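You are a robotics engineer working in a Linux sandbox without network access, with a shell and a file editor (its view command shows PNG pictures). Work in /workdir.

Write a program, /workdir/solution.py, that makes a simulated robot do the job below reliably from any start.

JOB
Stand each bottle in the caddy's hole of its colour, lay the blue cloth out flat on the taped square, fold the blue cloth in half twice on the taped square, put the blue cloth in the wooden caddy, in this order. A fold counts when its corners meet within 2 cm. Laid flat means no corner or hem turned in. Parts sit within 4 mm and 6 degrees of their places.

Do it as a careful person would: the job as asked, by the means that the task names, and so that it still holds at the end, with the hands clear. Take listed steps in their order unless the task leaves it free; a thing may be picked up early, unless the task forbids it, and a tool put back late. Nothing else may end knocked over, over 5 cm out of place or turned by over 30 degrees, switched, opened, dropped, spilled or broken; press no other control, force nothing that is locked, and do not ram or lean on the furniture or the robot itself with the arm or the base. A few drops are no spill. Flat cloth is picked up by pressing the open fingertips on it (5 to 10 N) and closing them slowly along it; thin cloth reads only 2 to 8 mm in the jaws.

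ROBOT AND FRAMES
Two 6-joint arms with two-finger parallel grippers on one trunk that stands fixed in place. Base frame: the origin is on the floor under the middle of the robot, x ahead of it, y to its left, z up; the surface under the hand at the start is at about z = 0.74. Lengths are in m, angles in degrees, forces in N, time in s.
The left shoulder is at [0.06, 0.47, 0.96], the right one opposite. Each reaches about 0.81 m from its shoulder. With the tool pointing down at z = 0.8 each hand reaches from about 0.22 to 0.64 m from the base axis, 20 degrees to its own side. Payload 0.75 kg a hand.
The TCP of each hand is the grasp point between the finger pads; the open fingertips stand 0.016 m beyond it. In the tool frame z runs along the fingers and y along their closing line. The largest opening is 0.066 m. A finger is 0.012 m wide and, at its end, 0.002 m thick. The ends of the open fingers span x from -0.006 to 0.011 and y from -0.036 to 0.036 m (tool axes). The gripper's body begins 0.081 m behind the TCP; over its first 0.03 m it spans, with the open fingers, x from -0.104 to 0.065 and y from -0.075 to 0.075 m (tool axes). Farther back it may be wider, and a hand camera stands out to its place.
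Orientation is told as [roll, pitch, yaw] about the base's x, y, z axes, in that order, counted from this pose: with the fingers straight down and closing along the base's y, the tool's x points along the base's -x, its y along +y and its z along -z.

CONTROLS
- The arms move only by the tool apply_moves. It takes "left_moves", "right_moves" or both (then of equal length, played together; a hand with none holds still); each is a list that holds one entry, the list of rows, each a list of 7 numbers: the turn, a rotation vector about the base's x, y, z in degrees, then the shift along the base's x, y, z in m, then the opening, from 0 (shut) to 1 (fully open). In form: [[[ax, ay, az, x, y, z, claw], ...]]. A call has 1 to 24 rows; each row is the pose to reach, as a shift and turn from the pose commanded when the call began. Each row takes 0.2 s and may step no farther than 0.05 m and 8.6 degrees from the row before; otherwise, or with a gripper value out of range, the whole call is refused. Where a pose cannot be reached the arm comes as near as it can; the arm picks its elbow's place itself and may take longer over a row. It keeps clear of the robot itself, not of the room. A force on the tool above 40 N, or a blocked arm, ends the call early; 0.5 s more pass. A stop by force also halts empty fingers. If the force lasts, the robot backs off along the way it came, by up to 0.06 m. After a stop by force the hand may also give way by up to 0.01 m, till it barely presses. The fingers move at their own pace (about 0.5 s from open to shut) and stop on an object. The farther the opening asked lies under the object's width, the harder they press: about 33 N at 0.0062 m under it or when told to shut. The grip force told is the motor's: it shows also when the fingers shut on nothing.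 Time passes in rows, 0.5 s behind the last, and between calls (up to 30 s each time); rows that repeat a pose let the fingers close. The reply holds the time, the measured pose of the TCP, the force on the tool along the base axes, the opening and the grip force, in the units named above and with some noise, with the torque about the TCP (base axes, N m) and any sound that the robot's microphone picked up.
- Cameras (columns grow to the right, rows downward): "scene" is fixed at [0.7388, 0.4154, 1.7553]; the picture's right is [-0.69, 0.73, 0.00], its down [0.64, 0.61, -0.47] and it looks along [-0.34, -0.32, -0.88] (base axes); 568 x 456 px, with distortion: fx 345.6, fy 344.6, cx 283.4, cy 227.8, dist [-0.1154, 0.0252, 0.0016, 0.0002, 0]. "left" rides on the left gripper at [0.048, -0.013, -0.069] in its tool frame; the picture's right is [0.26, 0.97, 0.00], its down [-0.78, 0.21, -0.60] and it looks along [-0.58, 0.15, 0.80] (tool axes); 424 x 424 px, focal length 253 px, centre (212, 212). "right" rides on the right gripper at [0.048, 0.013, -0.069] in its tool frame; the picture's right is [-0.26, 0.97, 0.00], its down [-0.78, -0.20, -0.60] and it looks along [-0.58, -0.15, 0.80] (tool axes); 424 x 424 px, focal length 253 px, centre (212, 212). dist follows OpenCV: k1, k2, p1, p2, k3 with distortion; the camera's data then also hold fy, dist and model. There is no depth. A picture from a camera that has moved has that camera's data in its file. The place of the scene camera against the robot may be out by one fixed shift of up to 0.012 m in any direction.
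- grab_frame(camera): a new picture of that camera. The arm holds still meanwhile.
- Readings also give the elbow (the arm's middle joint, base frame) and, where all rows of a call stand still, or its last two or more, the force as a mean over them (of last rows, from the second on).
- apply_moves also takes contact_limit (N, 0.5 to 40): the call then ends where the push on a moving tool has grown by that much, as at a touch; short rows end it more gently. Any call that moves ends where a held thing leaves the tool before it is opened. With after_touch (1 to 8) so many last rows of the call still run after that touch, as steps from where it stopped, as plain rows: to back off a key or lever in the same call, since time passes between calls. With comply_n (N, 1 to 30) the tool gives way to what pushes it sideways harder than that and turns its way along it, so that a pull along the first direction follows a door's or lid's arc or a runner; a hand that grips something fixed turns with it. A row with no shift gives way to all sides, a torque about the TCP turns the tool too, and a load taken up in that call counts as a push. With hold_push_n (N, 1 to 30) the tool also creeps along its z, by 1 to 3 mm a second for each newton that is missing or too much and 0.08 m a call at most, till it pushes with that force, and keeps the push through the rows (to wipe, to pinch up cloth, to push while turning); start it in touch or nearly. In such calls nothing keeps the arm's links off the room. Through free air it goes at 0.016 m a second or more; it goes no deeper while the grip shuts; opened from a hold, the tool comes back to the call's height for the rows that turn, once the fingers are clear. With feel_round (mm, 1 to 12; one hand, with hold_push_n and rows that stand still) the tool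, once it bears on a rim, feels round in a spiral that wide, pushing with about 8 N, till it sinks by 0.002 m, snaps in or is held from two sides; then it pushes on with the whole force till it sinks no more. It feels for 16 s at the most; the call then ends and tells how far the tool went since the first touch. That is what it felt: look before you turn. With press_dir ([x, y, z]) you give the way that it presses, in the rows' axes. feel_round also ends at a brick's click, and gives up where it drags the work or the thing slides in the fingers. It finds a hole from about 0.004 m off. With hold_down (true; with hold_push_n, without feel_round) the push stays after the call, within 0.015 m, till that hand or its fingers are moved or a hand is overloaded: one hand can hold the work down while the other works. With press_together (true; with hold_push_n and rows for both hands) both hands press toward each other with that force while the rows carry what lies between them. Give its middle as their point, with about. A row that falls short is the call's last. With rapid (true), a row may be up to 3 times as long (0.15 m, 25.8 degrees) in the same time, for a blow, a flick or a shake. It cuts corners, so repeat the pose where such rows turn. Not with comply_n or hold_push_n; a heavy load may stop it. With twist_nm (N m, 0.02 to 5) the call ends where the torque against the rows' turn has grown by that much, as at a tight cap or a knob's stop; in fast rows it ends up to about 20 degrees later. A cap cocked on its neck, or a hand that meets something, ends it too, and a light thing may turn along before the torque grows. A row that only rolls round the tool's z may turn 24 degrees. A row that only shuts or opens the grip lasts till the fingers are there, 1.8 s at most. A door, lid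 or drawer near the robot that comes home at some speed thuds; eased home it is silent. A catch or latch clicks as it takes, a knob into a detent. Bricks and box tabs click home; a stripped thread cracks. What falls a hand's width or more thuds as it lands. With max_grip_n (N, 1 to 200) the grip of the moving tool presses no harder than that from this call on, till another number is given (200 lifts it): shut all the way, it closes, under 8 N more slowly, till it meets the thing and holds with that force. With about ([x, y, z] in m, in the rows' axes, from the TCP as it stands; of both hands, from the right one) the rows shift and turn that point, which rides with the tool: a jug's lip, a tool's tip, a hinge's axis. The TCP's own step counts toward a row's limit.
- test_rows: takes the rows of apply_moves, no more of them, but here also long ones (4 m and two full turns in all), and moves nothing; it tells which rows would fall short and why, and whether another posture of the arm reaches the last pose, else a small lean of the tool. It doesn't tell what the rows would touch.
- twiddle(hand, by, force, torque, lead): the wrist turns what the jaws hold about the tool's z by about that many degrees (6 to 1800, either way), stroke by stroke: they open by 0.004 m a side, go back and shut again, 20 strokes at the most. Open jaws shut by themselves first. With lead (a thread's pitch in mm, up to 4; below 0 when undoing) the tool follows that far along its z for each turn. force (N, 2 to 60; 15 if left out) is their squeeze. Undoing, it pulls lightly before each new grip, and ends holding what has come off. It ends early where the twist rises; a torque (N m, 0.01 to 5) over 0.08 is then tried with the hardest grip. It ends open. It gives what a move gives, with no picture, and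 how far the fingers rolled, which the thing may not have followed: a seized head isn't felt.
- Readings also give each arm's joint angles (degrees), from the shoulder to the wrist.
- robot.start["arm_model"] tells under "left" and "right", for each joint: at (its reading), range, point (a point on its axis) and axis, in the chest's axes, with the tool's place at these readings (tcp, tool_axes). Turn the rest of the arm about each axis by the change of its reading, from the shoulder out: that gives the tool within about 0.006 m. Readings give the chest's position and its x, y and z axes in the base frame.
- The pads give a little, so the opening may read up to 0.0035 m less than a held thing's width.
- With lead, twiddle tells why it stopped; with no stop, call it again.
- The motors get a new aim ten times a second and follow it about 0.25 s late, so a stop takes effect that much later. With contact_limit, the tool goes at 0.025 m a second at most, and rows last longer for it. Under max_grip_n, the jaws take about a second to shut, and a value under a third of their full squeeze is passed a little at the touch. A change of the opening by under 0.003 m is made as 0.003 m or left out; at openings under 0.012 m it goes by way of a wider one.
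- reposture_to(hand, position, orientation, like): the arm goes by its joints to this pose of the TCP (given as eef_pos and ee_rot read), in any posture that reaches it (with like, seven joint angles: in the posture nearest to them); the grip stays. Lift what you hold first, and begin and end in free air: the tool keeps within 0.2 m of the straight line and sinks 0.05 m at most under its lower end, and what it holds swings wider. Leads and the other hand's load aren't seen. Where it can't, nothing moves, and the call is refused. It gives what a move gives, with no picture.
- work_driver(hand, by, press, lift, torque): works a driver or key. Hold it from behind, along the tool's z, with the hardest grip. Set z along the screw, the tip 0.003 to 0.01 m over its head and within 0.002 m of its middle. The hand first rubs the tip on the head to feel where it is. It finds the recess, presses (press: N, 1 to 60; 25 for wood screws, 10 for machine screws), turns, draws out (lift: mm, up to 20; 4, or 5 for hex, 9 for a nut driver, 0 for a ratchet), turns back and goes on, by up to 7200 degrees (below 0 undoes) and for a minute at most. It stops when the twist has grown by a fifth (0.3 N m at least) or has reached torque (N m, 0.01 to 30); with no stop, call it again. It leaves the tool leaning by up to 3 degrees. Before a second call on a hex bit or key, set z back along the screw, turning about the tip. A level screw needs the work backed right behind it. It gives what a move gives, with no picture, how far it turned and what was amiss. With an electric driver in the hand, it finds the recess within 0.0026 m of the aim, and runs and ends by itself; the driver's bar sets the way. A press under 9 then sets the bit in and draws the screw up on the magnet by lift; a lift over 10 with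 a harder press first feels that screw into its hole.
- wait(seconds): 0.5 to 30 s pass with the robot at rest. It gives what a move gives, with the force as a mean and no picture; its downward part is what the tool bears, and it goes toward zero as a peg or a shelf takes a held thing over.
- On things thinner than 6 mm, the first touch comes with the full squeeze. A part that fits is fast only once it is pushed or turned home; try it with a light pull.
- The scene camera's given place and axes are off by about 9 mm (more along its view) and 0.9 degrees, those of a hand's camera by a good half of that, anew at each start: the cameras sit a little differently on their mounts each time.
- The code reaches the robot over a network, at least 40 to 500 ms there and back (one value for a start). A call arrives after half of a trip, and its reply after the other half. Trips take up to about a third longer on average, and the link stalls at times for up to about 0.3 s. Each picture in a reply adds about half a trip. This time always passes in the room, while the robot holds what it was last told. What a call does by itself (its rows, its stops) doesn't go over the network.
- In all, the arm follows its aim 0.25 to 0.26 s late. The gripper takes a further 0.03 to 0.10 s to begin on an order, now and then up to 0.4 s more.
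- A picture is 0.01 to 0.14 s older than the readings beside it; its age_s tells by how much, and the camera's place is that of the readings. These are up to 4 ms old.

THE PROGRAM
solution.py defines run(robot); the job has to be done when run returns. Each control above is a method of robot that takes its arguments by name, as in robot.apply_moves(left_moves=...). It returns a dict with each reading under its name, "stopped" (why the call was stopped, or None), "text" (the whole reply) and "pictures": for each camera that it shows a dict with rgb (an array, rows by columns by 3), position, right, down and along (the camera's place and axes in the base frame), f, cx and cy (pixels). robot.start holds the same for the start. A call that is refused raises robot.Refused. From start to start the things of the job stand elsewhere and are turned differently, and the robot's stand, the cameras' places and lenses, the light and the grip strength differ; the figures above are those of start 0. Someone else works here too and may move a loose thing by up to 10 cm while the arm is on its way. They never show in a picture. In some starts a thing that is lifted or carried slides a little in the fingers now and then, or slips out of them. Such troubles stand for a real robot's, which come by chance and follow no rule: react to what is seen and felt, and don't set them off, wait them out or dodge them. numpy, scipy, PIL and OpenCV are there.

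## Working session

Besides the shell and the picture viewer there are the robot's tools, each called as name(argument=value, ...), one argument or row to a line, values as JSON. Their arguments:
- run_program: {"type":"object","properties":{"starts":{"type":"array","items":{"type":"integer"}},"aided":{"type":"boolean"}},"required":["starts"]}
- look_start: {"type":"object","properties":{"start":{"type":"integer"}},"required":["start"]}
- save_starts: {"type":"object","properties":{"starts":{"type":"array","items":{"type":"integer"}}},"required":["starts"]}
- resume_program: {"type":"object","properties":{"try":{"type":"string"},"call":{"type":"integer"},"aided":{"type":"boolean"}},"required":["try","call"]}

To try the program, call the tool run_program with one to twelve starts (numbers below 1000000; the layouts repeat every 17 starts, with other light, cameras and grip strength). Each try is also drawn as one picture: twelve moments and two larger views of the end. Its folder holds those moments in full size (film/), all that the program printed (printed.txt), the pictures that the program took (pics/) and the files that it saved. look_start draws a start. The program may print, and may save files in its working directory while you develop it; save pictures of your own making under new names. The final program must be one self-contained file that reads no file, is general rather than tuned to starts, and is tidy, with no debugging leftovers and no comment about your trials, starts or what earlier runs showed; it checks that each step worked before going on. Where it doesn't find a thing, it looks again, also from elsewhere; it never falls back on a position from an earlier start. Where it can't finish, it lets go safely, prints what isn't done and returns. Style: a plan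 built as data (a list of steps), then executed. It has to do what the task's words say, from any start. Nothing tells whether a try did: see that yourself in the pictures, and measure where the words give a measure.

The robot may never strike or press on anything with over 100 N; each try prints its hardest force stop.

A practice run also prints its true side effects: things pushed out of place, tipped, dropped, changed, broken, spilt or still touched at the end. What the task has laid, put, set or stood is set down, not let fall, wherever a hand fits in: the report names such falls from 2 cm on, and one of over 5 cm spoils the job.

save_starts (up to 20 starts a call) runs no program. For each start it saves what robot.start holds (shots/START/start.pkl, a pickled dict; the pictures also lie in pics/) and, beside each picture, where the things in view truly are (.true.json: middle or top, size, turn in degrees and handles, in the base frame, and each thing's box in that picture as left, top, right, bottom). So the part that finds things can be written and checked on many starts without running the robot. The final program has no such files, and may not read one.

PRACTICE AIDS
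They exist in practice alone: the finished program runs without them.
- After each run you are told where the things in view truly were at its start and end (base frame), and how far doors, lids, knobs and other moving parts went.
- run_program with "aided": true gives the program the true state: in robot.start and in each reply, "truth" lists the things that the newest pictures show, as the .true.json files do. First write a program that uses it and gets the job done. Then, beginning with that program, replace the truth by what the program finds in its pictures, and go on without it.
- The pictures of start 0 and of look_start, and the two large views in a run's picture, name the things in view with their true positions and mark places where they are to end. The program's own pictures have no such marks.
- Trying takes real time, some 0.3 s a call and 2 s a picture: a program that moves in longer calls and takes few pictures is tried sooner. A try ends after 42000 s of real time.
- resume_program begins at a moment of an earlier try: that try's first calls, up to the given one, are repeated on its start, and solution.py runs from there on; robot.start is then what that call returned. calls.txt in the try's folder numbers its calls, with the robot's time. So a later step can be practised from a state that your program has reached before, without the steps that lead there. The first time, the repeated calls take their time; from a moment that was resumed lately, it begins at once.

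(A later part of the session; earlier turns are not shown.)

```bash
cd /workdir/dev; sed -n 290,368p m5_cloth.py; cat m6_plan.py
```

```text
        """Lets the hanging cloth down beyond the table's edge and draws it in; the edge smooths its lower corners."""
        self.check_holds(HANDS)
        stations = ((-0.03, length - 0.005), (-0.012, length - 0.04), (0.2 * length, 0.45 * length),
                    (0.45 * length, 0.27 * length), (length - 0.008, glide))
        return [carry.leg([TABLE_EDGE + x, y], height, 0, tilt, 0.008 + length / 14) for x, height in stations]

    # Bringing it to the square.

    def middle_pinch(self, heap, whim):
        """A pinch with both fingertips on the cloth, as near its middle as may be. whim: a shift and a turn off that."""
        spots = [spot for spot in grid(heap.centre, 0.16, 0.02) if heap.depth(spot) > 0.012]
        for spot in sorted(spots, key=lambda spot: dist(spot, heap.centre + whim[:2])):
            arm = self.arms[HANDS[int(spot[1] < 0)]]
            for turn in (0, -45, 45):
                yaw = arm.facing(spot) + whim[2] + turn
                options = self.feasible(Pinch(arm, spot, along(yaw + 90), 0.0, JAW, yaw, lean, 3) for lean in LEANS)
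                if options:
                    return easiest(options)
        raise Trouble("the cloth is out of reach")

    def fetch(self):
        """Takes the cloth by its middle and lays it on the square."""
        whim = self.chance.uniform(-1, 1, 3) * [0.03, 0.03, 80] * (self.misses > 0)
        pinch = self.middle_pinch(self.find(), whim)
        for height in (0.22, 0.14):
            hand = pinch.hand
            self.move(leg(**{hand: to(at(pinch.place, height), pinch.R, 1.0), OTHER[hand]: resting(OTHER[hand])}),
                      leg(**{hand: to()}))
            heap = Outline([self.rig.look(hand)], pinch.place, 0.22)
            if not heap.found:
                raise Trouble("the cloth is not where it was")
            pinch = self.middle_pinch(heap, whim)
        if self.misses or self.bottles.caddy.in_tray(pinch.place):
            pinch.force = FIRM_PRESS
        say("FETCH", pinch.hand, pinch.place)  #dev
        self.move(leg(**{pinch.hand: to(at(pinch.place, HOVER), pinch.R, 1.0)}))
        self.take(pinch)
        self.heap_on_square(pinch.hand)

    # Opening it up.

    def trail(self, hand):
        """Lets the cloth hang from one hand and draws it out across the square; the other hand then looks."""
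        other, side = OTHER[hand], SIDE[hand]
        start, end = np.array([-0.18, -0.14 * side]), np.array([0.11, 0.17 * side])
        way = unit(end - start)
        R = tool(heading(way) - 90 * side)
        self.move(leg(**{hand: to(at((self.arms[hand].aim[0][:2] + start) / 2, 0.25)), other: resting(other)}),
                  leg(**{hand: to(at(start, HANG), R)}), leg(rows=3, **{hand: to()}),
                  leg(0.035, **{hand: to(at(end - 0.11 * way, 0.04))}), leg(0.03, **{hand: to(at(end, 0.02))}))
        self.check_holds([hand])
        self.move(leg(**{other: overlooking(other)}), leg(**{other: to()}))
        outline = Outline([self.rig.look(other)])
        SPY.log[-1]["tag"] = "trail"  #dev
        return outline

    def tip_pinches(self, hand, vertex):
        """The pinches at a pointed place, each with how little it is liked."""
        return [(pinch.awkwardness + abs(turn) / 25 + 1.5 * (sense != SIDE[hand]), pinch) for turn, sense in product((0, -25, 25), (1, -1))
                for pinch in self.edge_pinches(hand, vertex.place, along(heading(vertex.outward) + turn), TIP_BITE, sense, vertex=vertex)]

    def first_hold(self, outline):
        options = [(min(vertex.unlike_corner, 6.0) + cost / 2 + self.chance.random(), pinch)
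                   for vertex in sorted(outline.vertices, key=lambda v: v.unlike_corner)[:5]
                   for hand in HANDS for cost, pinch in self.tip_pinches(hand, vertex)]
        return min(options, key=lambda option: option[0], default=(0, None))[1]

    def second_hold(self, holder, outline):
        """Where the free hand takes the trailing cloth, and how long the trail is."""
        p, R = holder.pose()
        length = np.linalg.norm(outline.points - p[:2], axis=1).max() if outline.found else 0.0
        options = []
        for vertex in outline.vertices:
            span, flaw = dist(vertex.place, p[:2]), min(vertex.unlike_corner, 4.0) / 2
            dislike = flaw + 60 * (length - span)
            if length > 0.29:
                dislike = min(dislike + 1.5, 2 * flaw + 60 * max(0.0, span - 0.265) + 100 * max(0.0, 0.21 - span))
            if dislike < 6:
                options += [(dislike + cost / 3, pinch) for cost, pinch in self.tip_pinches(OTHER[holder.name], vertex)
# ---------------------------------------------------------------- the plan

TIME_LIMIT = 3800.0


class Step(NamedTuple):
    """One part of the job. act is repeated till is_done sees its result; set_free tidies up after a mishap."""

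    name: str
    is_done: Callable
    act: Callable
    set_free: Callable
    tries: int
    # Whether the step can only begin on what the one before it has left.
    builds_on_last: bool = False


def make_plan(rig):
    bottles = Bottles(rig)
    cloth = Cloth(rig, bottles)
    return [
        Step("find the taped square", rig.has_bearings, rig.get_bearings, rig.rest, 3),
        Step("stand each bottle in its hole", bottles.all_stand, bottles.stand_next, bottles.set_free, 20),
        Step("lay the cloth flat on the square", cloth.is_flat, cloth.flatten, cloth.set_free, 60),
        Step("fold the cloth in half", cloth.is_halved, cloth.fold_once, cloth.set_free, 18, True),
        Step("fold the cloth in half again", cloth.is_quartered, cloth.fold_twice, cloth.set_free, 30, True),
        Step("put the cloth in the caddy", cloth.is_stowed, cloth.stow, cloth.set_free, 12, True),
        Step("take the hands clear", rig.is_resting, rig.rest, rig.rest, 2),
    ]


def execute(plan, mishaps, in_time):
    """Works through the plan, going back where an earlier result is lost; gives the steps left undone."""
    index, tries = 0, [0] * len(plan)
    while index < len(plan):
        step = plan[index]
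        try:
            if step.is_done():
                say("DONE", step.name); SPY.save()  #dev
                index += 1
                continue
            if step.builds_on_last and not plan[index - 1].is_done():
                index -= 1
                continue
            if tries[index] >= step.tries or not in_time():
                break
            step.act()
        except mishaps as mishap:
            print(f"{step.name}: {mishap}")
            say("MISHAP", step.name, mishap)  #dev
            for _ in range(3):
                with suppress(*mishaps):
                    step.set_free()
                    break
        tries[index] += 1
        if tries[index] > step.tries:
            break
    return plan[index:]


def run(robot):
    rig, mishaps = Rig(robot), (Trouble, robot.Refused)
    undone = execute(make_plan(rig), mishaps, lambda: rig.time < TIME_LIMIT)
    if undone:
        with suppress(*mishaps):
            rig.rest()
    print("Not done: " + "; ".join(step.name for step in undone) if undone else "All steps are done.")
```

```bash
cd /workdir/dev; cat e16.py; cat devlog.py; cat m3_see_cloth.py
```

```text
def inside_look(cloth, corner, outward):
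    options = [(abs(turn), p) for arm in cloth.arms.values() for turn in (0, -15, 15, -30, 30, -45, 45)
               for p in cloth.feasible([Pinch(arm, corner, along(heading(outward) + turn), 0.1, JAW, heading(outward) + turn, 30, 1)])]
    if not options:
        return say("   no inside look")
    turn, p = min(options, key=lambda o: o[0] + 10 * o[1].awkwardness)
    cloth.move(leg(**{OTHER[p.hand]: resting(OTHER[p.hand])}), leg(**{p.hand: to(at(p.place, 0.12), p.R, 1.0)}), leg(**{p.hand: to(at(p.place, 0.048))}), leg(**{p.hand: to()}))
    cloth.rig.look(p.hand, "inside"); SPY.log[-1]["corner"] = (corner, outward)
    cloth.move(leg(**{p.hand: to(at(p.place, 0.12))}))

def iron(cloth, corner, outward, rng):
    options = [(abs(turn) / 30 + (30 - abs(lean)) / 20 + p.awkwardness - abs(lean) / 20, p)
               for arm, turn, lean in product(cloth.arms.values(), (0, -22, 22, -45, 45), (30, 20, -24, -16))
               for p in cloth.feasible([Pinch(arm, corner, outward, 0.02, 0.0, heading(lean * outward) + turn, lean, 1)])
               if arm.reaches(at(corner), p.R)]
    if not options:
        raise Trouble("no iron pose")
    p = min(options, key=lambda o: o[0])[1]
    low, hold = 0.0052 * np.sin(np.radians(abs(p.lean))), int(rng.choice([2, 2, 20]))
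    ahead = 0.0045 * np.sign(p.lean) * along(p.yaw)
    def goal(inset, height, push=0.0):
        return {p.hand: to(at(corner + ahead - inset * outward, low + height), p.R, 0.0, push)}
    say("IRON", p.hand, "lean", p.lean, "turn", round(wrap(p.yaw - heading(p.lean * outward))), "hold", hold)
    cloth.move(leg(**{OTHER[p.hand]: resting(OTHER[p.hand])}), leg(**goal(0.065, 0.08)), leg(0.02, **goal(0.055, 0.0065)))
    cloth.rig.settle([p.hand], 0.003)
    cloth.move(leg(0.012, **goal(0.006, 0.006)), leg(**goal(0.006, 0.006)), free=False)
    say("   stroked", np.round((p.arm.pose()[0] - p.arm.aim[0]) * 1000, 1), p.arm.force)
    cloth.move(leg(**goal(0.006, 0.001)), leg(rows=2, **goal(0.006, 0.001, 5)), leg(rows=hold, **goal(0.006, 0.001, 5)), free=False)
    cloth.rig.look(p.hand, "dab"); say("   dab", cloth_mm(), np.round((p.arm.pose()[0] - p.arm.aim[0]) * 1000, 1), p.arm.force)
    cloth.move(leg(0.012, **goal(0.0, 0.03)), leg(**goal(0.0, 0.1)), free=False)

def counter(cloth, corner, outward, rng):
    w, share, back = float(rng.choice([0.024, 0.034])), float(rng.choice([0.3, 0.55])), bool(rng.random() < 0.5)
    p = easiest(cloth.feasible(Pinch(arm, corner, outward, 0.006 + w / 2, w, heading(outward) - 90 * sense, lean, 1)
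                               for arm, sense, lean in product(cloth.arms.values(), (1, -1), LEANS)))
    ahead = 0.0045 * np.sign(p.lean) * along(p.yaw)
    def goal(inset, height, shut=0.0, push=0.0):
        return {p.hand: to(at(p.place + ahead - inset * outward, height), p.R, (1 - shut) * w / JAW, push)}
    say("COUNTER", p.hand, "lean", p.lean, "w", w, "share", share, "back", back)
    cloth.move(leg(**{OTHER[p.hand]: resting(OTHER[p.hand])}), leg(**goal(0.016, 0.08)), leg(0.02, **goal(0.016, 0.018)))
    cloth.rig.settle([p.hand])
    cloth.move(leg(0.008, **goal(0.002, 0.005)), leg(**goal(0, 0.001)), free=False)
    push = cloth.rig.press({p.hand: 4.0})[p.hand]
    cloth.rig.look(p.hand, "cb0"); say("   cb0", cloth_mm(), np.round((p.arm.pose()[0] - p.arm.aim[0]) * 1000, 1))
    cloth.move(leg(rows=3, **goal(0, 0.001, share, push)), leg(rows=2, **goal(0, 0.001, share, push)), free=False, max_grip_n=200)
    cloth.rig.look(p.hand, "cb1"); say("   cb1", cloth_mm(), p.arm.opening)
    shut = 0.0 if back else share
    cloth.move(leg(rows=3 if back else 1, **goal(0, 0.001, shut, push)), leg(**goal(0, 0.001, shut, push)), leg(0.015, **goal(0, 0.03, shut)), leg(**goal(0, 0.1, shut)), free=False)

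def corner_state(cloth, k):
    o = cloth.outline()
    C = SPY.cloth()
    apex, outward = o.apex(k)
    i = int(np.argmin(np.linalg.norm(C[:, :2] - o.box[k], axis=1)))
    state = dict(k=k, i=i, gap=round(o.gaps[k] * 1000), back=round(float((apex - C[i, :2]) @ outward) * 1000), z=round((C[i, 2] - TABLE) * 1000))
    return state, apex, outward

def treat(cloth, rng, mishaps):
    for k in range(4):
        try:
            state, apex, outward = corner_state(cloth, k)
            say("CORNER", state)
            if state["gap"] >= 10 or state["z"] >= 9:
                inside_look(cloth, apex, outward)
            if state["z"] >= 9 or os.environ.get("V"):
                iron(cloth, apex, outward, rng)
                state, apex, outward = corner_state(cloth, k)
                say("IRONED", state)
            if state["z"] >= 8 or os.environ.get("V"):
                counter(cloth, apex, outward, rng)
                say("COUNTERED", corner_state(cloth, k)[0])
        except mishaps as mishap:
            say("MISHAP treat", mishap)
            with suppress(*mishaps):
                cloth.rig.rest()
    SPY.save()

@harness
def run(robot):
    t0 = time.time()
    TUNE.update(pics=True, loose=0.012, force=[7.0], ridge=[0, 0, 1, 2], narrow=[0.02, 0.026])
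    rig, mishaps = Rig(robot), (Trouble, robot.Refused)
    plan, rng = make_plan(rig), np.random.default_rng(START)
    bottles, cloth = plan[1].is_done.__self__, plan[2].is_done.__self__
    limit = 8400
    left = lambda: limit - (time.time() - t0)
    in_time = lambda: left() > 0
    roughly_flat = lambda: cloth.outline().found and cloth.outline().is_spread(0.012) and cloth.outline().is_on_square()
    if execute(plan[:2], mishaps, in_time):
        return
    while left() > 900:
        if execute([plan[2]._replace(is_done=roughly_flat)], mishaps, lambda: left() > 500):
            break
        treat(cloth, rng, mishaps)
        with suppress(*mishaps):
            states = [corner_state(cloth, k)[0] for k in range(4)]
            if left() > 1500 and (any(s["gap"] >= 15 and s["z"] < 5 for s in states) or os.environ.get("V")):
                o = cloth.outline()
                near = [min(o.vertices, key=lambda v: dist(v.place, o.box[k])) for k in (3, 0)]
                for v, k in zip(near, (3, 0)):
                    v.place = o.apex(k)[0]
                best = cloth.hem_pinches(*near, along(heading(near[1].place - near[0].place) - 90))
                say("FLIP", bool(best))
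                if best:
                    try:
                        cloth.spread(best[1])
                    except mishaps as mishap:
                        say("MISHAP flip", mishap); cloth.set_free()
                    if not roughly_flat():
                        continue
                    treat(cloth, rng, mishaps)
        cloth.flat_sides = cloth.outline().sides
        if execute([plan[3]._replace(builds_on_last=False, tries=2, act=lambda: cloth.fold_once() if roughly_flat() else None)], mishaps, lambda: left() > -300):
            continue
        execute([plan[4]._replace(builds_on_last=False, tries=4, act=lambda: cloth.fold_twice() if cloth.is_halved() else None)], mishaps, lambda: left() > -600)
        if cloth.is_quartered() and (left() < 2400 or max(spread_of()) <= 20 and rng.random() < 0.5 or os.environ.get("V")):
            execute([plan[5]._replace(builds_on_last=False, tries=2, act=lambda: cloth.stow() if cloth.is_quartered() else None)], mishaps, lambda: left() > -700)
        say("AGAIN")
        if os.environ.get("V"):
            break
    rig.rest()
# ---------------------------------------------------------------- development harness (not in the final program)
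import os, pickle, re, time, traceback
np.set_printoptions(suppress=True, linewidth=200, precision=4)
START = int((re.findall(r"start(\d+)", os.getcwd()) or [0])[-1])
OUT = open("out.txt", "w") if "runs" in os.getcwd() else None
SPY = None
TUNE = dict(pics=False, loose=0.0, hem_forces=[7.0], force=[7.0], ridge=[0], bite=[0.034], narrow=[0.024])

def close_up(cloth, corner, tag):
    hand, yaw = ("left", -45) if tag == "corner" else ("right", -100)
    cloth.rig.move(leg(**{hand: to(at(corner + 0.012 * along(yaw), 0.09), tool(yaw), 1.0)}), leg(**{hand: to()}))
    cloth.rig.look(hand, tag)

def say(*a):
    print(f"[{SPY.n} t={SPY.t}]" if SPY else "", *a, file=OUT, flush=True)

class Spy:
    def __init__(self, robot):
        global SPY
        SPY = self
        self.robot, self.start, self.Refused = robot, robot.start, robot.Refused
        self.n, self.t, self.truth, self.log, self.calls, self.tag = 0, 0, robot.start.get("truth"), [], [], ""
        self.last, self.origin, self.known, self.rig = robot.start, np.array([0.432, 0, 0]), {}, None
        self.note(robot.start)
    def note(self, r):
        if "left_eef_pos" in r: self.last, self.t = r, r["t"]
        for x in r.get("truth") or []:
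            self.known[x["name"] + (" top" if "top" in x else "")] = x
            if x["name"] == "taped square": self.origin = np.array([*x["top"][:2], 0])
    def __getattr__(self, name):
        def call(**k):
            r = getattr(self.robot, name)(**k)
            self.n += 1
            self.note(r)
            self.calls.append((name, k, {a: b for a, b in r.items() if a != "pictures"}))
            if r.get("stopped"): say("STOPPED", r["stopped"])
            extra = [l for l in r.get("text", "").split("\n") if name != "grab_frame" and l and not l.startswith(("t:", "left_", "right_", "chest", "left joints", "right joints"))]
            if extra: say("   ", extra)
            return r
        return call
    def cloth(self):
        c = self.known.get("blue cloth")
        return None if c is None else np.array(c["own_corners"]) - self.origin
    def save(self):
        pickle.dump(self.log, open("log.pkl", "wb"))
        pickle.dump(dict(start=self.start, calls=self.calls), open("calls.pkl", "wb"))

_look = Rig.look
def logged_look(self, camera, tag=""):
    view = _look(self, camera)
    if SPY:
        SPY.rig = self
        state = {k: v for k, v in view.__dict__.items() if k in ("p", "R", "focal", "centre", "lens", "tool")}
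        SPY.log.append(dict(n=SPY.n, t=SPY.t, cam=camera, tag=tag or SPY.tag, jpg=cv2.imencode(".jpg", view.rgb, [cv2.IMWRITE_JPEG_QUALITY, 96, cv2.IMWRITE_JPEG_SAMPLING_FACTOR, cv2.IMWRITE_JPEG_SAMPLING_FACTOR_444])[1], view=state, clear=np.packbits(view.clear > 0.5),
                            truth=dict(SPY.known), origin=SPY.origin, hands={h: (*a.pose(), a.opening) for h, a in self.arms.items()},
                            cal=(self.calibration.errors, self.calibration.evidence, self.calibration.information.astype(np.float64), self.calibration.rough_stand)))
    return view
Rig.look = logged_look

def show(rig, tag, *hands):
    for h in hands or HANDS:
        a = rig.arms[h]; p, R = a.pose()
        say(tag, h, "p", p, "miss mm", np.round((p - a.aim[0]) * 1000, 1), "deg", round(turn_between(R, a.aim[1]), 1), "F", a.force, "op", a.opening)

def truth_of(colour, place):
    x = SPY.known.get(colour + " squeeze bottle")
    return None if x is None or place is None else (np.round((place - (np.array(x["centre"]) - SPY.origin)[:2]) * 1000, 1).tolist(), round(x["centre"][2] - 0.794, 4), x["tilt"])

def report_bottles(b):
    c = SPY.known.get("wooden caddy")
    say("BOTTLES caddy", np.round(b.caddy.middle, 4), round(b.caddy.yaw, 1), "".join(k[0] for k in b.caddy.colours), "true", c and np.array(c["centre"]) - SPY.origin - [0.0825, 0, 0], "stood", {k: truth_of(k, b.caddy.hole(k)) for k in b.stood}, "loose", {k: truth_of(k, p) for k, p in b.loose.items()})

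def cloth_mm():
    C = SPY.cloth()
    return None if C is None else np.round((C - at([0, 0])) * 1000).astype(int).tolist()

def report_cloth(o):
    SPY.log[-1]["tag"], SPY.log[-2]["tag"] = "surveyr", "surveyl"
    say("SURVEY open", SPY.known.get("blue cloth", {}).get("lies_open"), cloth_mm(), "area", round(o.area / 0.265 ** 2, 2), o.found and [np.round(np.array(x) * k).astype(int).tolist() for x, k in zip((o.sides, o.skew, o.gaps), (1000, 1, 1000))])

def report_hold(pinch):
    C = SPY.cloth()
    say("   hold", pinch.hand, "op", round(pinch.arm.opening * 1000, 1), "grip", pinch.arm.grip, "corners at", None if C is None else np.round(np.linalg.norm(C - pinch.arm.pose()[0], axis=1) * 1000).astype(int).tolist())

def harness(body):
    def run(robot):
        spy = Spy(robot)
        t = time.time()
        try:
            body(spy)
        except Exception:
            say(traceback.format_exc()); print("EXCEPTION")
        finally:
            say("real seconds", round(time.time() - t)); spy.save()
    return run

def resumed(robot, folder, call):
    """A rig and its parts as they were at that call of an earlier try."""
    old = pickle.load(open(f"/workdir/runs/{folder}/calls.pkl", "rb"))
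    log = [e for e in pickle.load(open(f"/workdir/runs/{folder}/log.pkl", "rb")) if e["n"] <= call]
    robot.start = old["start"]
    robot.known, robot.origin = dict(log[-1]["truth"]), log[-1]["origin"]
    rig = Rig(robot)
    cache = f"/workdir/tmp/cal_{folder}.pkl"
    cal = log[-1].get("cal") or (pickle.load(open(cache, "rb")) if os.path.exists(cache) else None)
    c = rig.calibration
    rig.square_found = True
    if cal:
        c.errors, c.evidence, c.information, c.rough_stand = cal
    else:
        c.rough_stand = np.r_[-robot.origin[:2], 0]
        for hand, arm in rig.arms.items():
            rig.calibrate_mount(arm, View(old["start"]["pictures"][hand]))
    reply = robot.wait(seconds=0.5)
    for arm in rig.arms.values():
        arm.read(reply); arm.resume(); arm.claw = min(1.0, arm.opening / JAW)
        if cal: arm.mount_known, arm.calibrations = True, 3
    if not cal:
        rig.get_bearings()
        pickle.dump((c.errors, c.evidence, c.information, c.rough_stand), open(cache, "wb"))
    bottles = Bottles(rig)
    bottles.caddy = Caddy((np.array(robot.known["wooden caddy"]["centre"]) - robot.origin)[:2] - [0.0825, 0], 0.0, ["black", "teal", "violet", "white"])
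    bottles.stood = set(COLOURS)
    return rig, bottles, Cloth(rig, bottles)

def spread_of(C=None):
    C = SPY.cloth() if C is None else C
    D = cdist(C, C) * 1000
    return np.round(D[np.triu_indices(4, 1)]).astype(int).tolist()
# ---------------------------------------------------------------- seeing the cloth

CLOTH = np.array([0.256, 0.274])
HEAP_AREA, STRIDE = 0.006, 0.002


def blueness(view):
    """Per pixel: about 1 on the blue cloth, 0 or less on the table and the other things."""
    red, green, blue = np.moveaxis(view.log - view.grey, -1, 0)
    return np.minimum(blue - red, 2.6 * (blue - green))


def side_of(points):
    """The line through a stretch of outline, its direction from first to last, and how much it wavers."""
    line = fit_line(points)
    way = np.array([line[1], -line[0]])
    return line, way * np.sign(way @ (points[-1] - points[0]) + 1e-12), float(np.std(points @ line[:2]))


class Vertex:
    """A pointed place of an outline, with the ways along its two sides."""

    def __init__(self, points, index):
        self.index = index
        sides = [side_of(points[(index + sign * np.arange(3, 18)) % len(points)]) for sign in (-1, 1)]
        self.ways = np.array([side[1] for side in sides])
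        self.angle = (heading(self.ways[0]) - heading(self.ways[1])) % 360
        self.outward = -along(heading(self.ways[1]) + self.angle / 2)
        self.apex = crossing(sides[0][0], sides[1][0])
        self.blunt = float(np.linalg.norm(points - self.apex, axis=1).min())
        self.waver = sides[0][2] + sides[1][2]
        self.place = self.apex if self.blunt < 0.005 else points[index]

    @property
    def unlike_corner(self):
        """Below about 2 for a corner of the cloth that lies free."""
        return abs(self.angle - 88) / 15 + max(0.0, self.blunt - 0.0015) / 0.0015 + self.waver / 0.0012


class Outline:
    """The cloth's outline on the table, anticlockwise, as far as all the views agree on it."""

    def __init__(self, views, centre=(0.0, 0.0), reach=0.32, height=0.002):
        cell = reach / 250
        run = np.arange(-250, 251) * cell
        places = at(np.asarray(centre)[:2] + np.stack(np.meshgrid(run, run), -1), height)
        blue = np.full(places.shape[:2], np.inf)
        for view in views:
            shade, clear = np.moveaxis(view.sample(np.dstack([blueness(view), view.clear]), places), -1, 0)
            blue = np.where(clear > 0.99, np.minimum(blue, shade), blue)
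        unseen = np.isinf(blue)
        unseen[[0, -1]] = unseen[:, [0, -1]] = True
        mask = cv2.morphologyEx((~unseen & (blue > 0.27)).astype(np.uint8), cv2.MORPH_CLOSE, np.ones((3, 3), np.uint8))
        contours = cv2.findContours(mask, cv2.RETR_EXTERNAL, cv2.CHAIN_APPROX_NONE)[0]
        contour = max(contours, key=cv2.contourArea, default=None)
        self.area = 0.0 if contour is None else cv2.contourArea(contour) * cell ** 2
        self.found, self.vertices = self.area > 0.0008, []
        if not self.found:
            return
        moments = cv2.moments(contour)
        self.centre = places[0, 0, :2] + cell * np.array([moments["m10"], moments["m01"]]) / moments["m00"]
        ring = gaussian_filter1d(contour[::-1, 0].astype(float), 0.0012 / cell, axis=0, mode="wrap")
        lengths = np.r_[0, np.cumsum(np.linalg.norm(np.diff(ring, axis=0), axis=1))] * cell
        ring = np.stack([np.interp(np.arange(0, lengths[-1], STRIDE), lengths, column) for column in ring.T], -1)
        self.points = places[0, 0, :2] + cell * ring
        self.true_edge = read_pixels(cv2.dilate(unseen.astype(np.float32), np.ones((5, 5), np.uint8)), ring) < 0.01
        back, on = np.roll(self.points, 10, 0) - self.points, np.roll(self.points, -10, 0) - self.points
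        angles = np.degrees(np.arctan2(back[:, 1], back[:, 0]) - np.arctan2(on[:, 1], on[:, 0])) % 360
        pointed = (angles < 145) & (angles == minimum_filter1d(angles, 19, mode="wrap"))
        pointed &= minimum_filter1d(self.true_edge, 21, mode="wrap")
        self.vertices = [Vertex(self.points, index) for index in np.flatnonzero(pointed)]

    def depth(self, place):
        """How far a place lies inside the outline; below zero outside it."""
        return cv2.pointPolygonTest(self.points.astype(np.float32) * 1000, tuple(1000 * float(x) for x in place[:2]), True) / 1000

    def hems(self):
        """(doubt, corner, corner) for the pairs of vertices that may be the two ends of one hem, anticlockwise."""
        found = []
        for first, second in permutations(self.vertices, 2):
            chord, length = second.place - first.place, dist(second.place, first.place)
            aims = abs(wrap(heading(first.ways[1]) - heading(chord))) + abs(wrap(heading(second.ways[0]) - heading(-chord)))
            stretch = np.roll(self.points, -first.index, 0)[:(second.index - first.index) % len(self.points) + 1]
            bulge = np.abs((stretch - first.place) @ along(heading(chord) - 90)).max()
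            misfit = max(0.0, CLOTH[0] - length) / 0.02 + max(0.0, length - CLOTH[1]) / 0.005
            flaws = sorted(min(vertex.unlike_corner, 5.0) for vertex in (first, second))
            doubt = aims / 18 + min(bulge, 0.04) / 0.025 + misfit + flaws[0] / 1.5 + flaws[1] / 4
            if doubt < 7.5:
                found.append((doubt, first, second))
        return found

    @cached_property
    def box(self):
        """The near right, far right, far left and near left corner of the smallest rectangle around the outline."""
        corners = cv2.boxPoints(cv2.minAreaRect(self.points.astype(np.float32) * 1000)).astype(float) / 1000
        return np.array(sorted(corners, key=lambda corner: (heading(corner - corners.mean(0)) + 180) % 360))

    @property
    def sides(self):
        """The box's length away from the robot, and across."""
        return np.linalg.norm(self.box[[1, 3]] - self.box[0], axis=1)

    @property
    def skew(self):
        return heading(self.box[1] - self.box[0])

    @property
    def gaps(self):
        """How far the box's corners lie off the cloth."""
        return np.array([-self.depth(corner) for corner in self.box])

    def apex(self, index):
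        """Where the cloth's corner at that corner of the box would be if it lay flat, and the way it points."""
        offsets, lines = self.points - self.box[index], []
        ways = unit(self.box[[index - 1, index - 3]] - self.box[index])
        for way in ways:
            run, aside = offsets @ way, np.abs(offsets @ along(heading(way) + 90))
            hem = self.points[(run > 0.04) & (run < 0.12) & (aside < 0.035)]
            if len(hem) < 10:
                return self.box[index], -unit(ways.sum(0))
            lines.append(fit_line(hem))
        return crossing(*lines), -unit(ways.sum(0))

    def is_spread(self, slack):
        """Whether the outline is as long and as wide as the whole cloth, and fills its box."""
        return (np.sort(self.sides) > CLOTH - slack).all() and self.area > (0.965 - 4 * slack) * self.sides.prod()

    def is_on_square(self):
        return (np.abs(self.points).max(0) < SQUARE_HALF + 0.005).all() and abs(self.skew) < 12
```

```bash
cd /workdir/dev; sed -n 1,420p m1_core.py
```

```text
from contextlib import suppress
from functools import cached_property
from itertools import permutations, product
from typing import Callable, NamedTuple

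import cv2
import numpy as np
from scipy.ndimage import gaussian_filter1d, minimum_filter1d, uniform_filter1d
from scipy.optimize import brentq, least_squares, linear_sum_assignment
from scipy.spatial.distance import cdist
from scipy.spatial.transform import Rotation

cv2.setNumThreads(1)

HANDS = ("left", "right")
SIDE = {"left": 1, "right": -1}
OTHER = {"left": "right", "right": "left"}
# The table's height, its edge toward the robot (x) and the wall on its right (y).
TABLE, TABLE_EDGE, WALL = 0.74, -0.21, -0.685
UP = np.array([0.0, 0.0, 1.0])

# The gripper. Poses in this program are those of the point midway between the fingertips.
JAW = 0.066
TIP = np.array([0.004, 0.0, 0.016])
TIP_CORNERS = np.array([[x, y, 0.0158] for y in (-0.033, 0.033) for x in (0.009, -0.0014)])
POINTING_DOWN = np.diag([-1.0, 1.0, -1.0])

# The joints: dead band by friction and sag (degrees), stiffness (N m a degree).
JOINTS = [0, 1, 3, 4, 5, 6]
FRICTION = np.array([0.15, 0.85, 0.45, 0.13, 0.25, 0.2])
SAG = np.array([0.0, -1.1, 0.0, 0.0, -0.3, 0.0])
STIFFNESS = np.array([4.0, 4.0, 6.0, 3.0, 4.0, 2.0])
FRICTION_FORCE = 3.0
# A turn that takes up the slack of the joints that a plain lift does not move.
SLACK = np.array([0.35, 0.0, 0.0, 0.3, 0.0, 0.8])
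# How far the wrist may go from the shoulder, and how far the elbow stays bent (degrees).
SPAN, LEAST_BEND = 0.586, 30.0

# The taped square: half the distance between the tapes' middles along x and y, and the tape's width.
SQUARE_HALF = np.array([0.16, 0.18])
TAPE = 0.02


class Trouble(Exception):
    """An attempt at a step has gone wrong."""


class Stopped(Trouble):
    """The robot has ended a move early."""


# ---------------------------------------------------------------- geometry

def unit(v):
    v = np.asarray(v, float)
    return v / (np.linalg.norm(v, axis=-1, keepdims=True) + 1e-12)


def dist(a, b):
    return float(np.linalg.norm(np.asarray(a, float) - b))


def at(xy, height=0.0):
    """The point that high above a place on the table."""
    xy = np.asarray(xy, float)[..., :2]
    return np.concatenate([xy, np.full(xy.shape[:-1] + (1,), TABLE + height)], -1)


def heading(v):
    return float(np.degrees(np.arctan2(v[1], v[0])))


def along(degrees):
    return np.array([np.cos(np.radians(degrees)), np.sin(np.radians(degrees))])


def wrap(degrees, period=360.0):
    return (degrees + period / 2) % period - period / 2


def exp_rot(vector):
    return Rotation.from_rotvec(vector).as_matrix()


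def log_rot(matrix):
    return Rotation.from_matrix(matrix).as_rotvec()


def turn_between(a, b):
    return float(np.degrees(np.linalg.norm(log_rot(a @ b.T))))


def tool(yaw=0.0, lean=0.0, roll=0.0):
    """Fingers down and closing across the heading yaw, their tips swung forward by lean."""
    return Rotation.from_euler("xyz", [roll, -lean, yaw], degrees=True).as_matrix() @ POINTING_DOWN


def swing_from(a, b):
    """The shortest turn (a rotation vector) that takes the direction a to b."""
    axis = np.cross(a, b)
    return unit(axis) * np.arctan2(np.linalg.norm(axis), a @ b)


def swing_and_yaw(R):
    """A hand's axes as a tilt (a rotation vector) of the upright hand with some heading."""
    swing = swing_from(-UP, R[:, 2])
    return swing, heading(exp_rot(-swing) @ R[:, 1]) - 90


def hand_shape(p, R, opening=JAW):
    """Points on the fingers, the camera, the body and the wrist of a hand."""
    fingers = [(x * (0.0085 + 0.15 * h), y * (opening / 2 + thick), h) for h in np.arange(0, 0.09, 0.02)
               for x in (-1, 1) for y in (-1, 1) for thick in (0, 0.003 + 0.5 * h)]
    camera = product((0.03, 0.05, 0.07), (-0.03, 0, 0.03), (0.068,))
    body = product(np.linspace(-0.108, 0.061, 7), np.linspace(-0.075, 0.075, 7), (0.097, 0.127))
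    wrist = product((-0.05, 0, 0.05), (-0.05, 0, 0.05), (0.16, 0.19, 0.22, 0.25))
    return p + (np.array([*fingers, *camera, *body, *wrist]) * [1, 1, -1]) @ R.T


# ---------------------------------------------------------------- cameras

class View:
    """A picture with its camera's place p and axes R."""

    def __init__(self, picture):
        self.rgb = np.ascontiguousarray(picture["rgb"][..., :3])
        self.p = np.array(picture["position"], float)
        axes = np.array([picture["right"], picture["down"], picture["along"]], float)
        self.R = Rotation.from_matrix(axes.T).as_matrix()
        self.focal = np.array([picture["f"], picture.get("fy", picture["f"])], float)
        self.centre = np.array([picture["cx"], picture["cy"]], float) - 0.5
        self.lens = None if picture.get("dist") is None else np.array(picture["dist"], float)
        self.log = np.log(cv2.GaussianBlur(self.rgb.astype(np.float32), (0, 0), 0.7) + 4)
        self.clear = np.ones(self.rgb.shape[:2], np.float32)

    @cached_property
    def grey(self):
        """The colour of the bare table, as a logarithm."""
        pixels = np.stack(np.meshgrid(*[np.arange(2, size, 5.0) for size in self.rgb.shape[1::-1]]), -1).reshape(-1, 2)
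        places, shades = self.hit(pixels), read_pixels(self.log, pixels)
        bare = ((read_pixels(self.clear, pixels) > 0.99) & (np.ptp(shades, axis=1) < 0.4)
                & (places[:, 0] > -SQUARE_HALF[0] - 0.03) & (np.linalg.norm(places - self.p * [1, 1, 0] - TABLE * UP, axis=1) < 0.4))
        return np.median(shades[bare], 0) if bare.sum() > 50 else np.full(3, np.median(shades))

    def project(self, points):
        local = (np.asarray(points, float) - self.p) @ self.R
        xy = local[..., :2] / np.maximum(local[..., 2:], 1e-3)
        if self.lens is not None:
            k1, k2, p1, p2, k3 = self.lens
            x, y = xy[..., 0], xy[..., 1]
            r2 = np.minimum(x * x + y * y, 2.0)
            k = 1 + r2 * (k1 + r2 * (k2 + r2 * k3))
            xy = np.stack([x * k + 2 * p1 * x * y + p2 * (r2 + 2 * x * x),
                           y * k + p1 * (r2 + 2 * y * y) + 2 * p2 * x * y], -1)
        return xy * self.focal + self.centre

    def rays(self, pixels):
        xy = (np.asarray(pixels, float) - self.centre) / self.focal
        if self.lens is not None:
            xy = cv2.undistortPoints(xy.reshape(-1, 1, 2), np.eye(3), self.lens).reshape(xy.shape)
        return np.concatenate([xy, np.ones_like(xy[..., :1])], -1) @ self.R.T

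    def hit(self, pixels, height=0.0):
        """Where the pixels' rays meet the level that high above the table."""
        rays = self.rays(pixels)
        return self.p + rays * ((TABLE + height - self.p[2]) / np.minimum(rays[..., 2:], -1e-3))

    def sample(self, image, points):
        """The image's values at points in space; zero outside it."""
        return read_pixels(image, self.project(points))


def read_pixels(image, pixels):
    flat = np.clip(pixels, -9, 9999).astype(np.float32).reshape(-1, 2)
    grid = np.resize(flat, (-(-len(flat) // 1024), 1024, 2))
    values = cv2.remap(image, grid, None, cv2.INTER_LINEAR).reshape((-1,) + image.shape[2:])
    return values[:len(flat)].reshape(pixels.shape[:-1] + image.shape[2:])


def edge_offsets(profiles, offsets):
    """Where each profile rises most steeply, and how steeply."""
    slope = np.maximum(gaussian_filter1d(profiles, 1.5, axis=-1, order=1, mode="nearest"), 0)
    peak = slope.max(-1, keepdims=True)
    near = np.abs(np.arange(slope.shape[-1]) - slope.argmax(-1)[..., None]) <= 6
    weight = np.maximum(slope - 0.5 * peak, 0) * near + 1e-9
    return (weight * offsets).sum(-1) / weight.sum(-1), peak[..., 0]


def fit_line(points):
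    """The line (nx, ny, c) with nx x + ny y + c = 0 through most of the points."""
    points = np.asarray(points, np.float32)
    dx, dy, x, y = cv2.fitLine(points, cv2.DIST_L1, 0, 1e-5, 1e-4).ravel().astype(float)
    return np.array([-dy, dx, dy * x - dx * y])


def crossing(a, b):
    point = np.cross(a, b)
    return point[:2] / (point[2] if abs(point[2]) > 1e-9 else 1e-9)


def find_fingertips(view, side, expected):
    """The four corners of the open fingertips in a hand camera's picture, or None."""
    grey = view.log.mean(2)
    corners = []
    for finger, edge_headings in enumerate(((174, 118), (29, 78))):
        first, second = expected[2 * finger:2 * finger + 2]
        before, after = (along(h) * [side, 1] * 40 for h in edge_headings)
        outline = np.array([first + before, first, second, second + after])
        ways = unit(np.diff(outline, axis=0))
        outward = ways[:, ::-1] * [1, -1] * side * (1 - 2 * finger)
        shares = np.linspace(0.2, 0.8, 12)[:, None]
        spots = outline[:-1, None] + np.diff(outline, axis=0)[:, None] * shares
        shifts = np.stack(np.meshgrid(*[np.arange(-40, 41, 1.5)] * 2), -1).reshape(-1, 1, 1, 2)
        contrast = (read_pixels(grey, spots + shifts + 3 * outward[:, None])
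                    - read_pixels(grey, spots + shifts - 3 * outward[:, None]))
        score = np.clip(contrast, -0.6, 0.6).mean((1, 2))
        if score.max() < 0.25:
            return None
        spots = spots + shifts[score.argmax()]
        offsets = np.arange(-5, 5.1, 0.4)
        across = read_pixels(np.exp(grey), spots[:, :, None] + offsets[:, None] * outward[:, None, None])
        edges = spots + edge_offsets(across, offsets)[0][..., None] * outward[:, None]
        lines = [fit_line(edge) for edge in edges]
        corners += [crossing(lines[0], lines[1]), crossing(lines[1], lines[2])]
    return np.array(corners)


def tape_likeness(view):
    """Per pixel: how yellow, how bright, whether seen."""
    warm = (view.log[..., 0] + view.log[..., 1]) / 2
    return np.dstack([warm - view.log[..., 2], warm, view.clear])


def band_score(middle, one_side, other_side):
    """Above 0.4 where a band is brighter and yellower than the like ground on both its sides."""
    rise = np.minimum(middle - one_side, middle - other_side)
    unlike = np.abs(one_side - other_side)
    score = np.minimum(rise[..., 0] / 0.15, rise[..., 1] / 0.2) - unlike[..., 1] - 2 * unlike[..., 0]
    return np.where(np.minimum(one_side[..., 2], other_side[..., 2]) > 0.99, score, -1.0)


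def square_sides(step):
    """For each side of the square: the axis across it, its sign, and points along its middle."""
    for axis in (0, 1):
        for sign in (-1, 1):
            run = np.arange(0.025 - SQUARE_HALF[1 - axis], SQUARE_HALF[1 - axis] - 0.024, step)
            points = np.zeros((len(run), 2))
            points[:, axis], points[:, 1 - axis] = sign * SQUARE_HALF[axis], run
            yield axis, sign, points


def search_square(view):
    """The centre and heading of the taped square wherever it shows best in a view, or None."""
    cell = 0.004
    xs, ys = np.arange(0.0, 1.0, cell), np.arange(-0.6, 0.6, cell)
    plan = cv2.blur(view.sample(tape_likeness(view), at(np.stack(np.meshgrid(xs, ys, indexing="ij"), -1))), (2, 2))
    bands = [band_score(plan, np.roll(plan, 5, a), np.roll(plan, -5, a)) > 0.4 for a in (0, 1)]
    bands = [cv2.GaussianBlur(b.astype(np.float32), (0, 0), 2) for b in bands]
    best = (0.35, None)
    for yaw in np.arange(-24, 25, 2.0):
        votes = 0
        for axis, _, points in square_sides(0.02):
            shifts = np.round(points @ [along(yaw), along(yaw + 90)] / cell).astype(int)
            votes = votes + np.sqrt(np.mean([np.roll(bands[axis], -s, (0, 1)) for s in shifts], 0)) / 4
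        i, j = np.unravel_index(votes.argmax(), votes.shape)
        if votes[i, j] > best[0]:
            best = (votes[i, j], (np.array([xs[i], ys[j]]), yaw))
    return best[1]


def tape_edges(view, features, reach):
    """Rows (u, v, axis, coordinate): pixels on the tape's edges and where they belong."""
    offsets = np.arange(-reach - TAPE, reach + TAPE, 0.001)
    width, flank = 20, 16
    rows = []
    for axis, sign, points in square_sides(0.008):
        across = np.eye(2)[axis]
        strips = view.sample(features, at(points[:, None] + offsets[:, None] * across))
        ground = uniform_filter1d(strips, 6, axis=1)
        score = band_score(uniform_filter1d(strips, 12, axis=1), np.roll(ground, flank, 1), np.roll(ground, -flank, 1))
        score[:, :width] = score[:, -width:] = -1
        for i in np.flatnonzero(score.max(1) > 0.4):
            for edge in (-1, 1):
                span = score[i].argmax() + edge * np.arange(flank, 2, -1)
                offset = edge_offsets(strips[i, span, :2].sum(1), offsets[span])[0]
                pixel = view.project(at(points[i] + offset * across))
                rows.append([*pixel, axis, sign * SQUARE_HALF[axis] + edge * TAPE / 2])
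    return np.array(rows).reshape(-1, 4)


def register(view, shift_doubt, turn_doubt):
    """Corrects the view's camera pose by the tape; gives the fit's information matrix, or None."""
    p, R = view.p, view.R
    features = tape_likeness(view)
    doubt = np.repeat([shift_doubt, turn_doubt], 3)
    change = np.zeros(6)
    stages = ((0.05, 0.008), (0.025, 0.003), (0.008, 0.001))

    def misfit(x, rows, scale):
        view.p, view.R = p + x[:3], exp_rot(x[3:]) @ R
        errors = view.hit(rows[:, :2])[np.arange(len(rows)), rows[:, 2].astype(int)] - rows[:, 3]
        return np.r_[errors, x / doubt * scale]

    for reach, scale in stages[0 if turn_doubt > 0.03 else 1:]:
        rows = tape_edges(view, features, reach)
        if len(rows) < 30:
            view.p, view.R = p, R
            return None
        fit = least_squares(misfit, change, loss="cauchy", f_scale=scale, args=(rows, scale))
        change = fit.x
        good = np.abs(misfit(change, rows, scale)[:-6]) < 0.002
    if good.mean() < 0.8:
        view.p, view.R = p, R
        return None
    slopes = fit.jac[:-6][good] / 0.0015
    return slopes.T @ slopes


# ---------------------------------------------------------------- arms

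class Calibration:
    """What the pictures tell of the robot's stand and of each arm's errors.

    Positions in this program are told from the middle of the taped square, x away from the robot.
    """

    # Joint offsets (6), a shift of the whole arm (3), shift (3) and turn (3) of the camera on its mount.
    ARM_DOUBT = np.r_[np.radians([1.2, 0.6, 0.8, 3.0, 2.5, 2.5]), 0.005, 0.005, 0.003, [0.004] * 3, [0.006] * 3]

    def __init__(self):
        doubt = np.r_[self.ARM_DOUBT, self.ARM_DOUBT, 0.04, 0.04, 0.07]
        self.errors, self.evidence, self.information = np.zeros(33), np.zeros(33), np.diag(doubt ** -2.0)
        self.rough_stand = np.zeros(3)

    def stand(self):
        """The place and axes of the robot's base."""
        x, y, yaw = self.rough_stand + self.errors[30:]
        return np.array([x, y, 0.0]), exp_rot(yaw * UP)

    def state(self):
        return self.errors, self.evidence, self.information

    def take(self, misfit, weight):
        """Takes in a measurement whose misfit depends on the errors."""
        evidence, information = self.evidence, self.information
        for _ in range(3):
            errors, base = self.errors, misfit()
            slopes = []
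            for step in np.eye(33) * 1e-5:
                self.errors = errors + step
                slopes.append((misfit() - base) / 1e-5)
            slopes = np.array(slopes)
            self.information = information + slopes @ weight @ slopes.T
            self.evidence = evidence + slopes @ weight @ (errors @ slopes - base)
            self.errors = np.linalg.solve(self.information, self.evidence)


class Arm:
    """One arm: its kinematics and what it was last told."""

    def __init__(self, name, start, calibration):
        self.name, self.side, self.calibration = name, SIDE[name], calibration
        self.share = slice(0, 15) if name == "left" else slice(15, 30)
        model = start["arm_model"][name]
        origin, axes = np.array(start["chest position"]), np.array(start["chest axes"])
        self.zero = np.array(model["at"])[JOINTS]
        self.limits = np.array(model["range"], float)[JOINTS].T
        self.limits[0, 2] = LEAST_BEND
        self.pivots = origin + np.array(model["point"])[JOINTS] @ axes
        self.axes = unit(np.array(model["axis"])[JOINTS] @ axes)
        self.home = (origin + np.array(model["tcp"]) @ axes,
                     Rotation.from_matrix((np.array(model["tool_axes"]) @ axes).T).as_matrix())
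        self.wrist = -TIP - UP * ((self.home[0] - self.pivots[4]) @ self.home[1][:, 2])
        self.mount_known, self.calibrations = False, 0
        self.q = self.zero.copy()
        self.read(start)
        view = View(start["pictures"][name])
        p, R = self.forward(self.q)[:2]
        self.mount = ((view.p - p) @ R, R.T @ view.R)
        self.claw = min(1.0, self.opening / JAW)
        self.resume()

    @property
    def errors(self):
        return self.calibration.errors[self.share]

    @property
    def shoulder(self):
        origin, axes = self.calibration.stand()
        return origin + axes @ (self.pivots[1] + self.errors[6:9])

    def forward(self, q):
        """The TCP's place, axes and Jacobian as the motors tell them."""
        turns = exp_rot(self.axes * np.radians(q - self.zero)[:, None])
        R, shift, pivots, axes = np.eye(3), np.zeros(3), [], []
        for turn, pivot, axis in zip(turns, self.pivots, self.axes):
            pivots.append(R @ pivot + shift)
            axes.append(R @ axis)
            R = R @ turn
            shift = pivots[-1] - R @ pivot
        p = R @ self.home[0] + shift
        return p, R @ self.home[1], np.vstack([np.cross(axes, p - np.array(pivots)).T, np.array(axes).T])

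    def inverse(self, p, R, q):
        """Joint angles near q for that TCP pose, and by how much they miss it."""
        weight = np.array([1, 1, 1, 0.2, 0.2, 0.2])
        for _ in range(40):
            p_now, R_now, jacobian = self.forward(q)
            miss = np.r_[p - p_now, log_rot(R @ R_now.T)] * weight
            if np.linalg.norm(miss) < 1e-4:
                break
            jacobian = jacobian * weight[:, None]
            step = np.degrees(np.linalg.solve(jacobian.T @ jacobian + 2e-5 * np.eye(6), jacobian.T @ miss))
            q = np.clip(q + step * min(1.0, 15 / np.abs(step).max()), *self.limits)
        return q, float(np.linalg.norm(miss))

    def true_tcp(self, q):
        p, R = self.forward(q + np.degrees(self.errors[:6]))[:2]
        origin, axes = self.calibration.stand()
        return origin + axes @ (p + self.errors[6:9]), axes @ R
```

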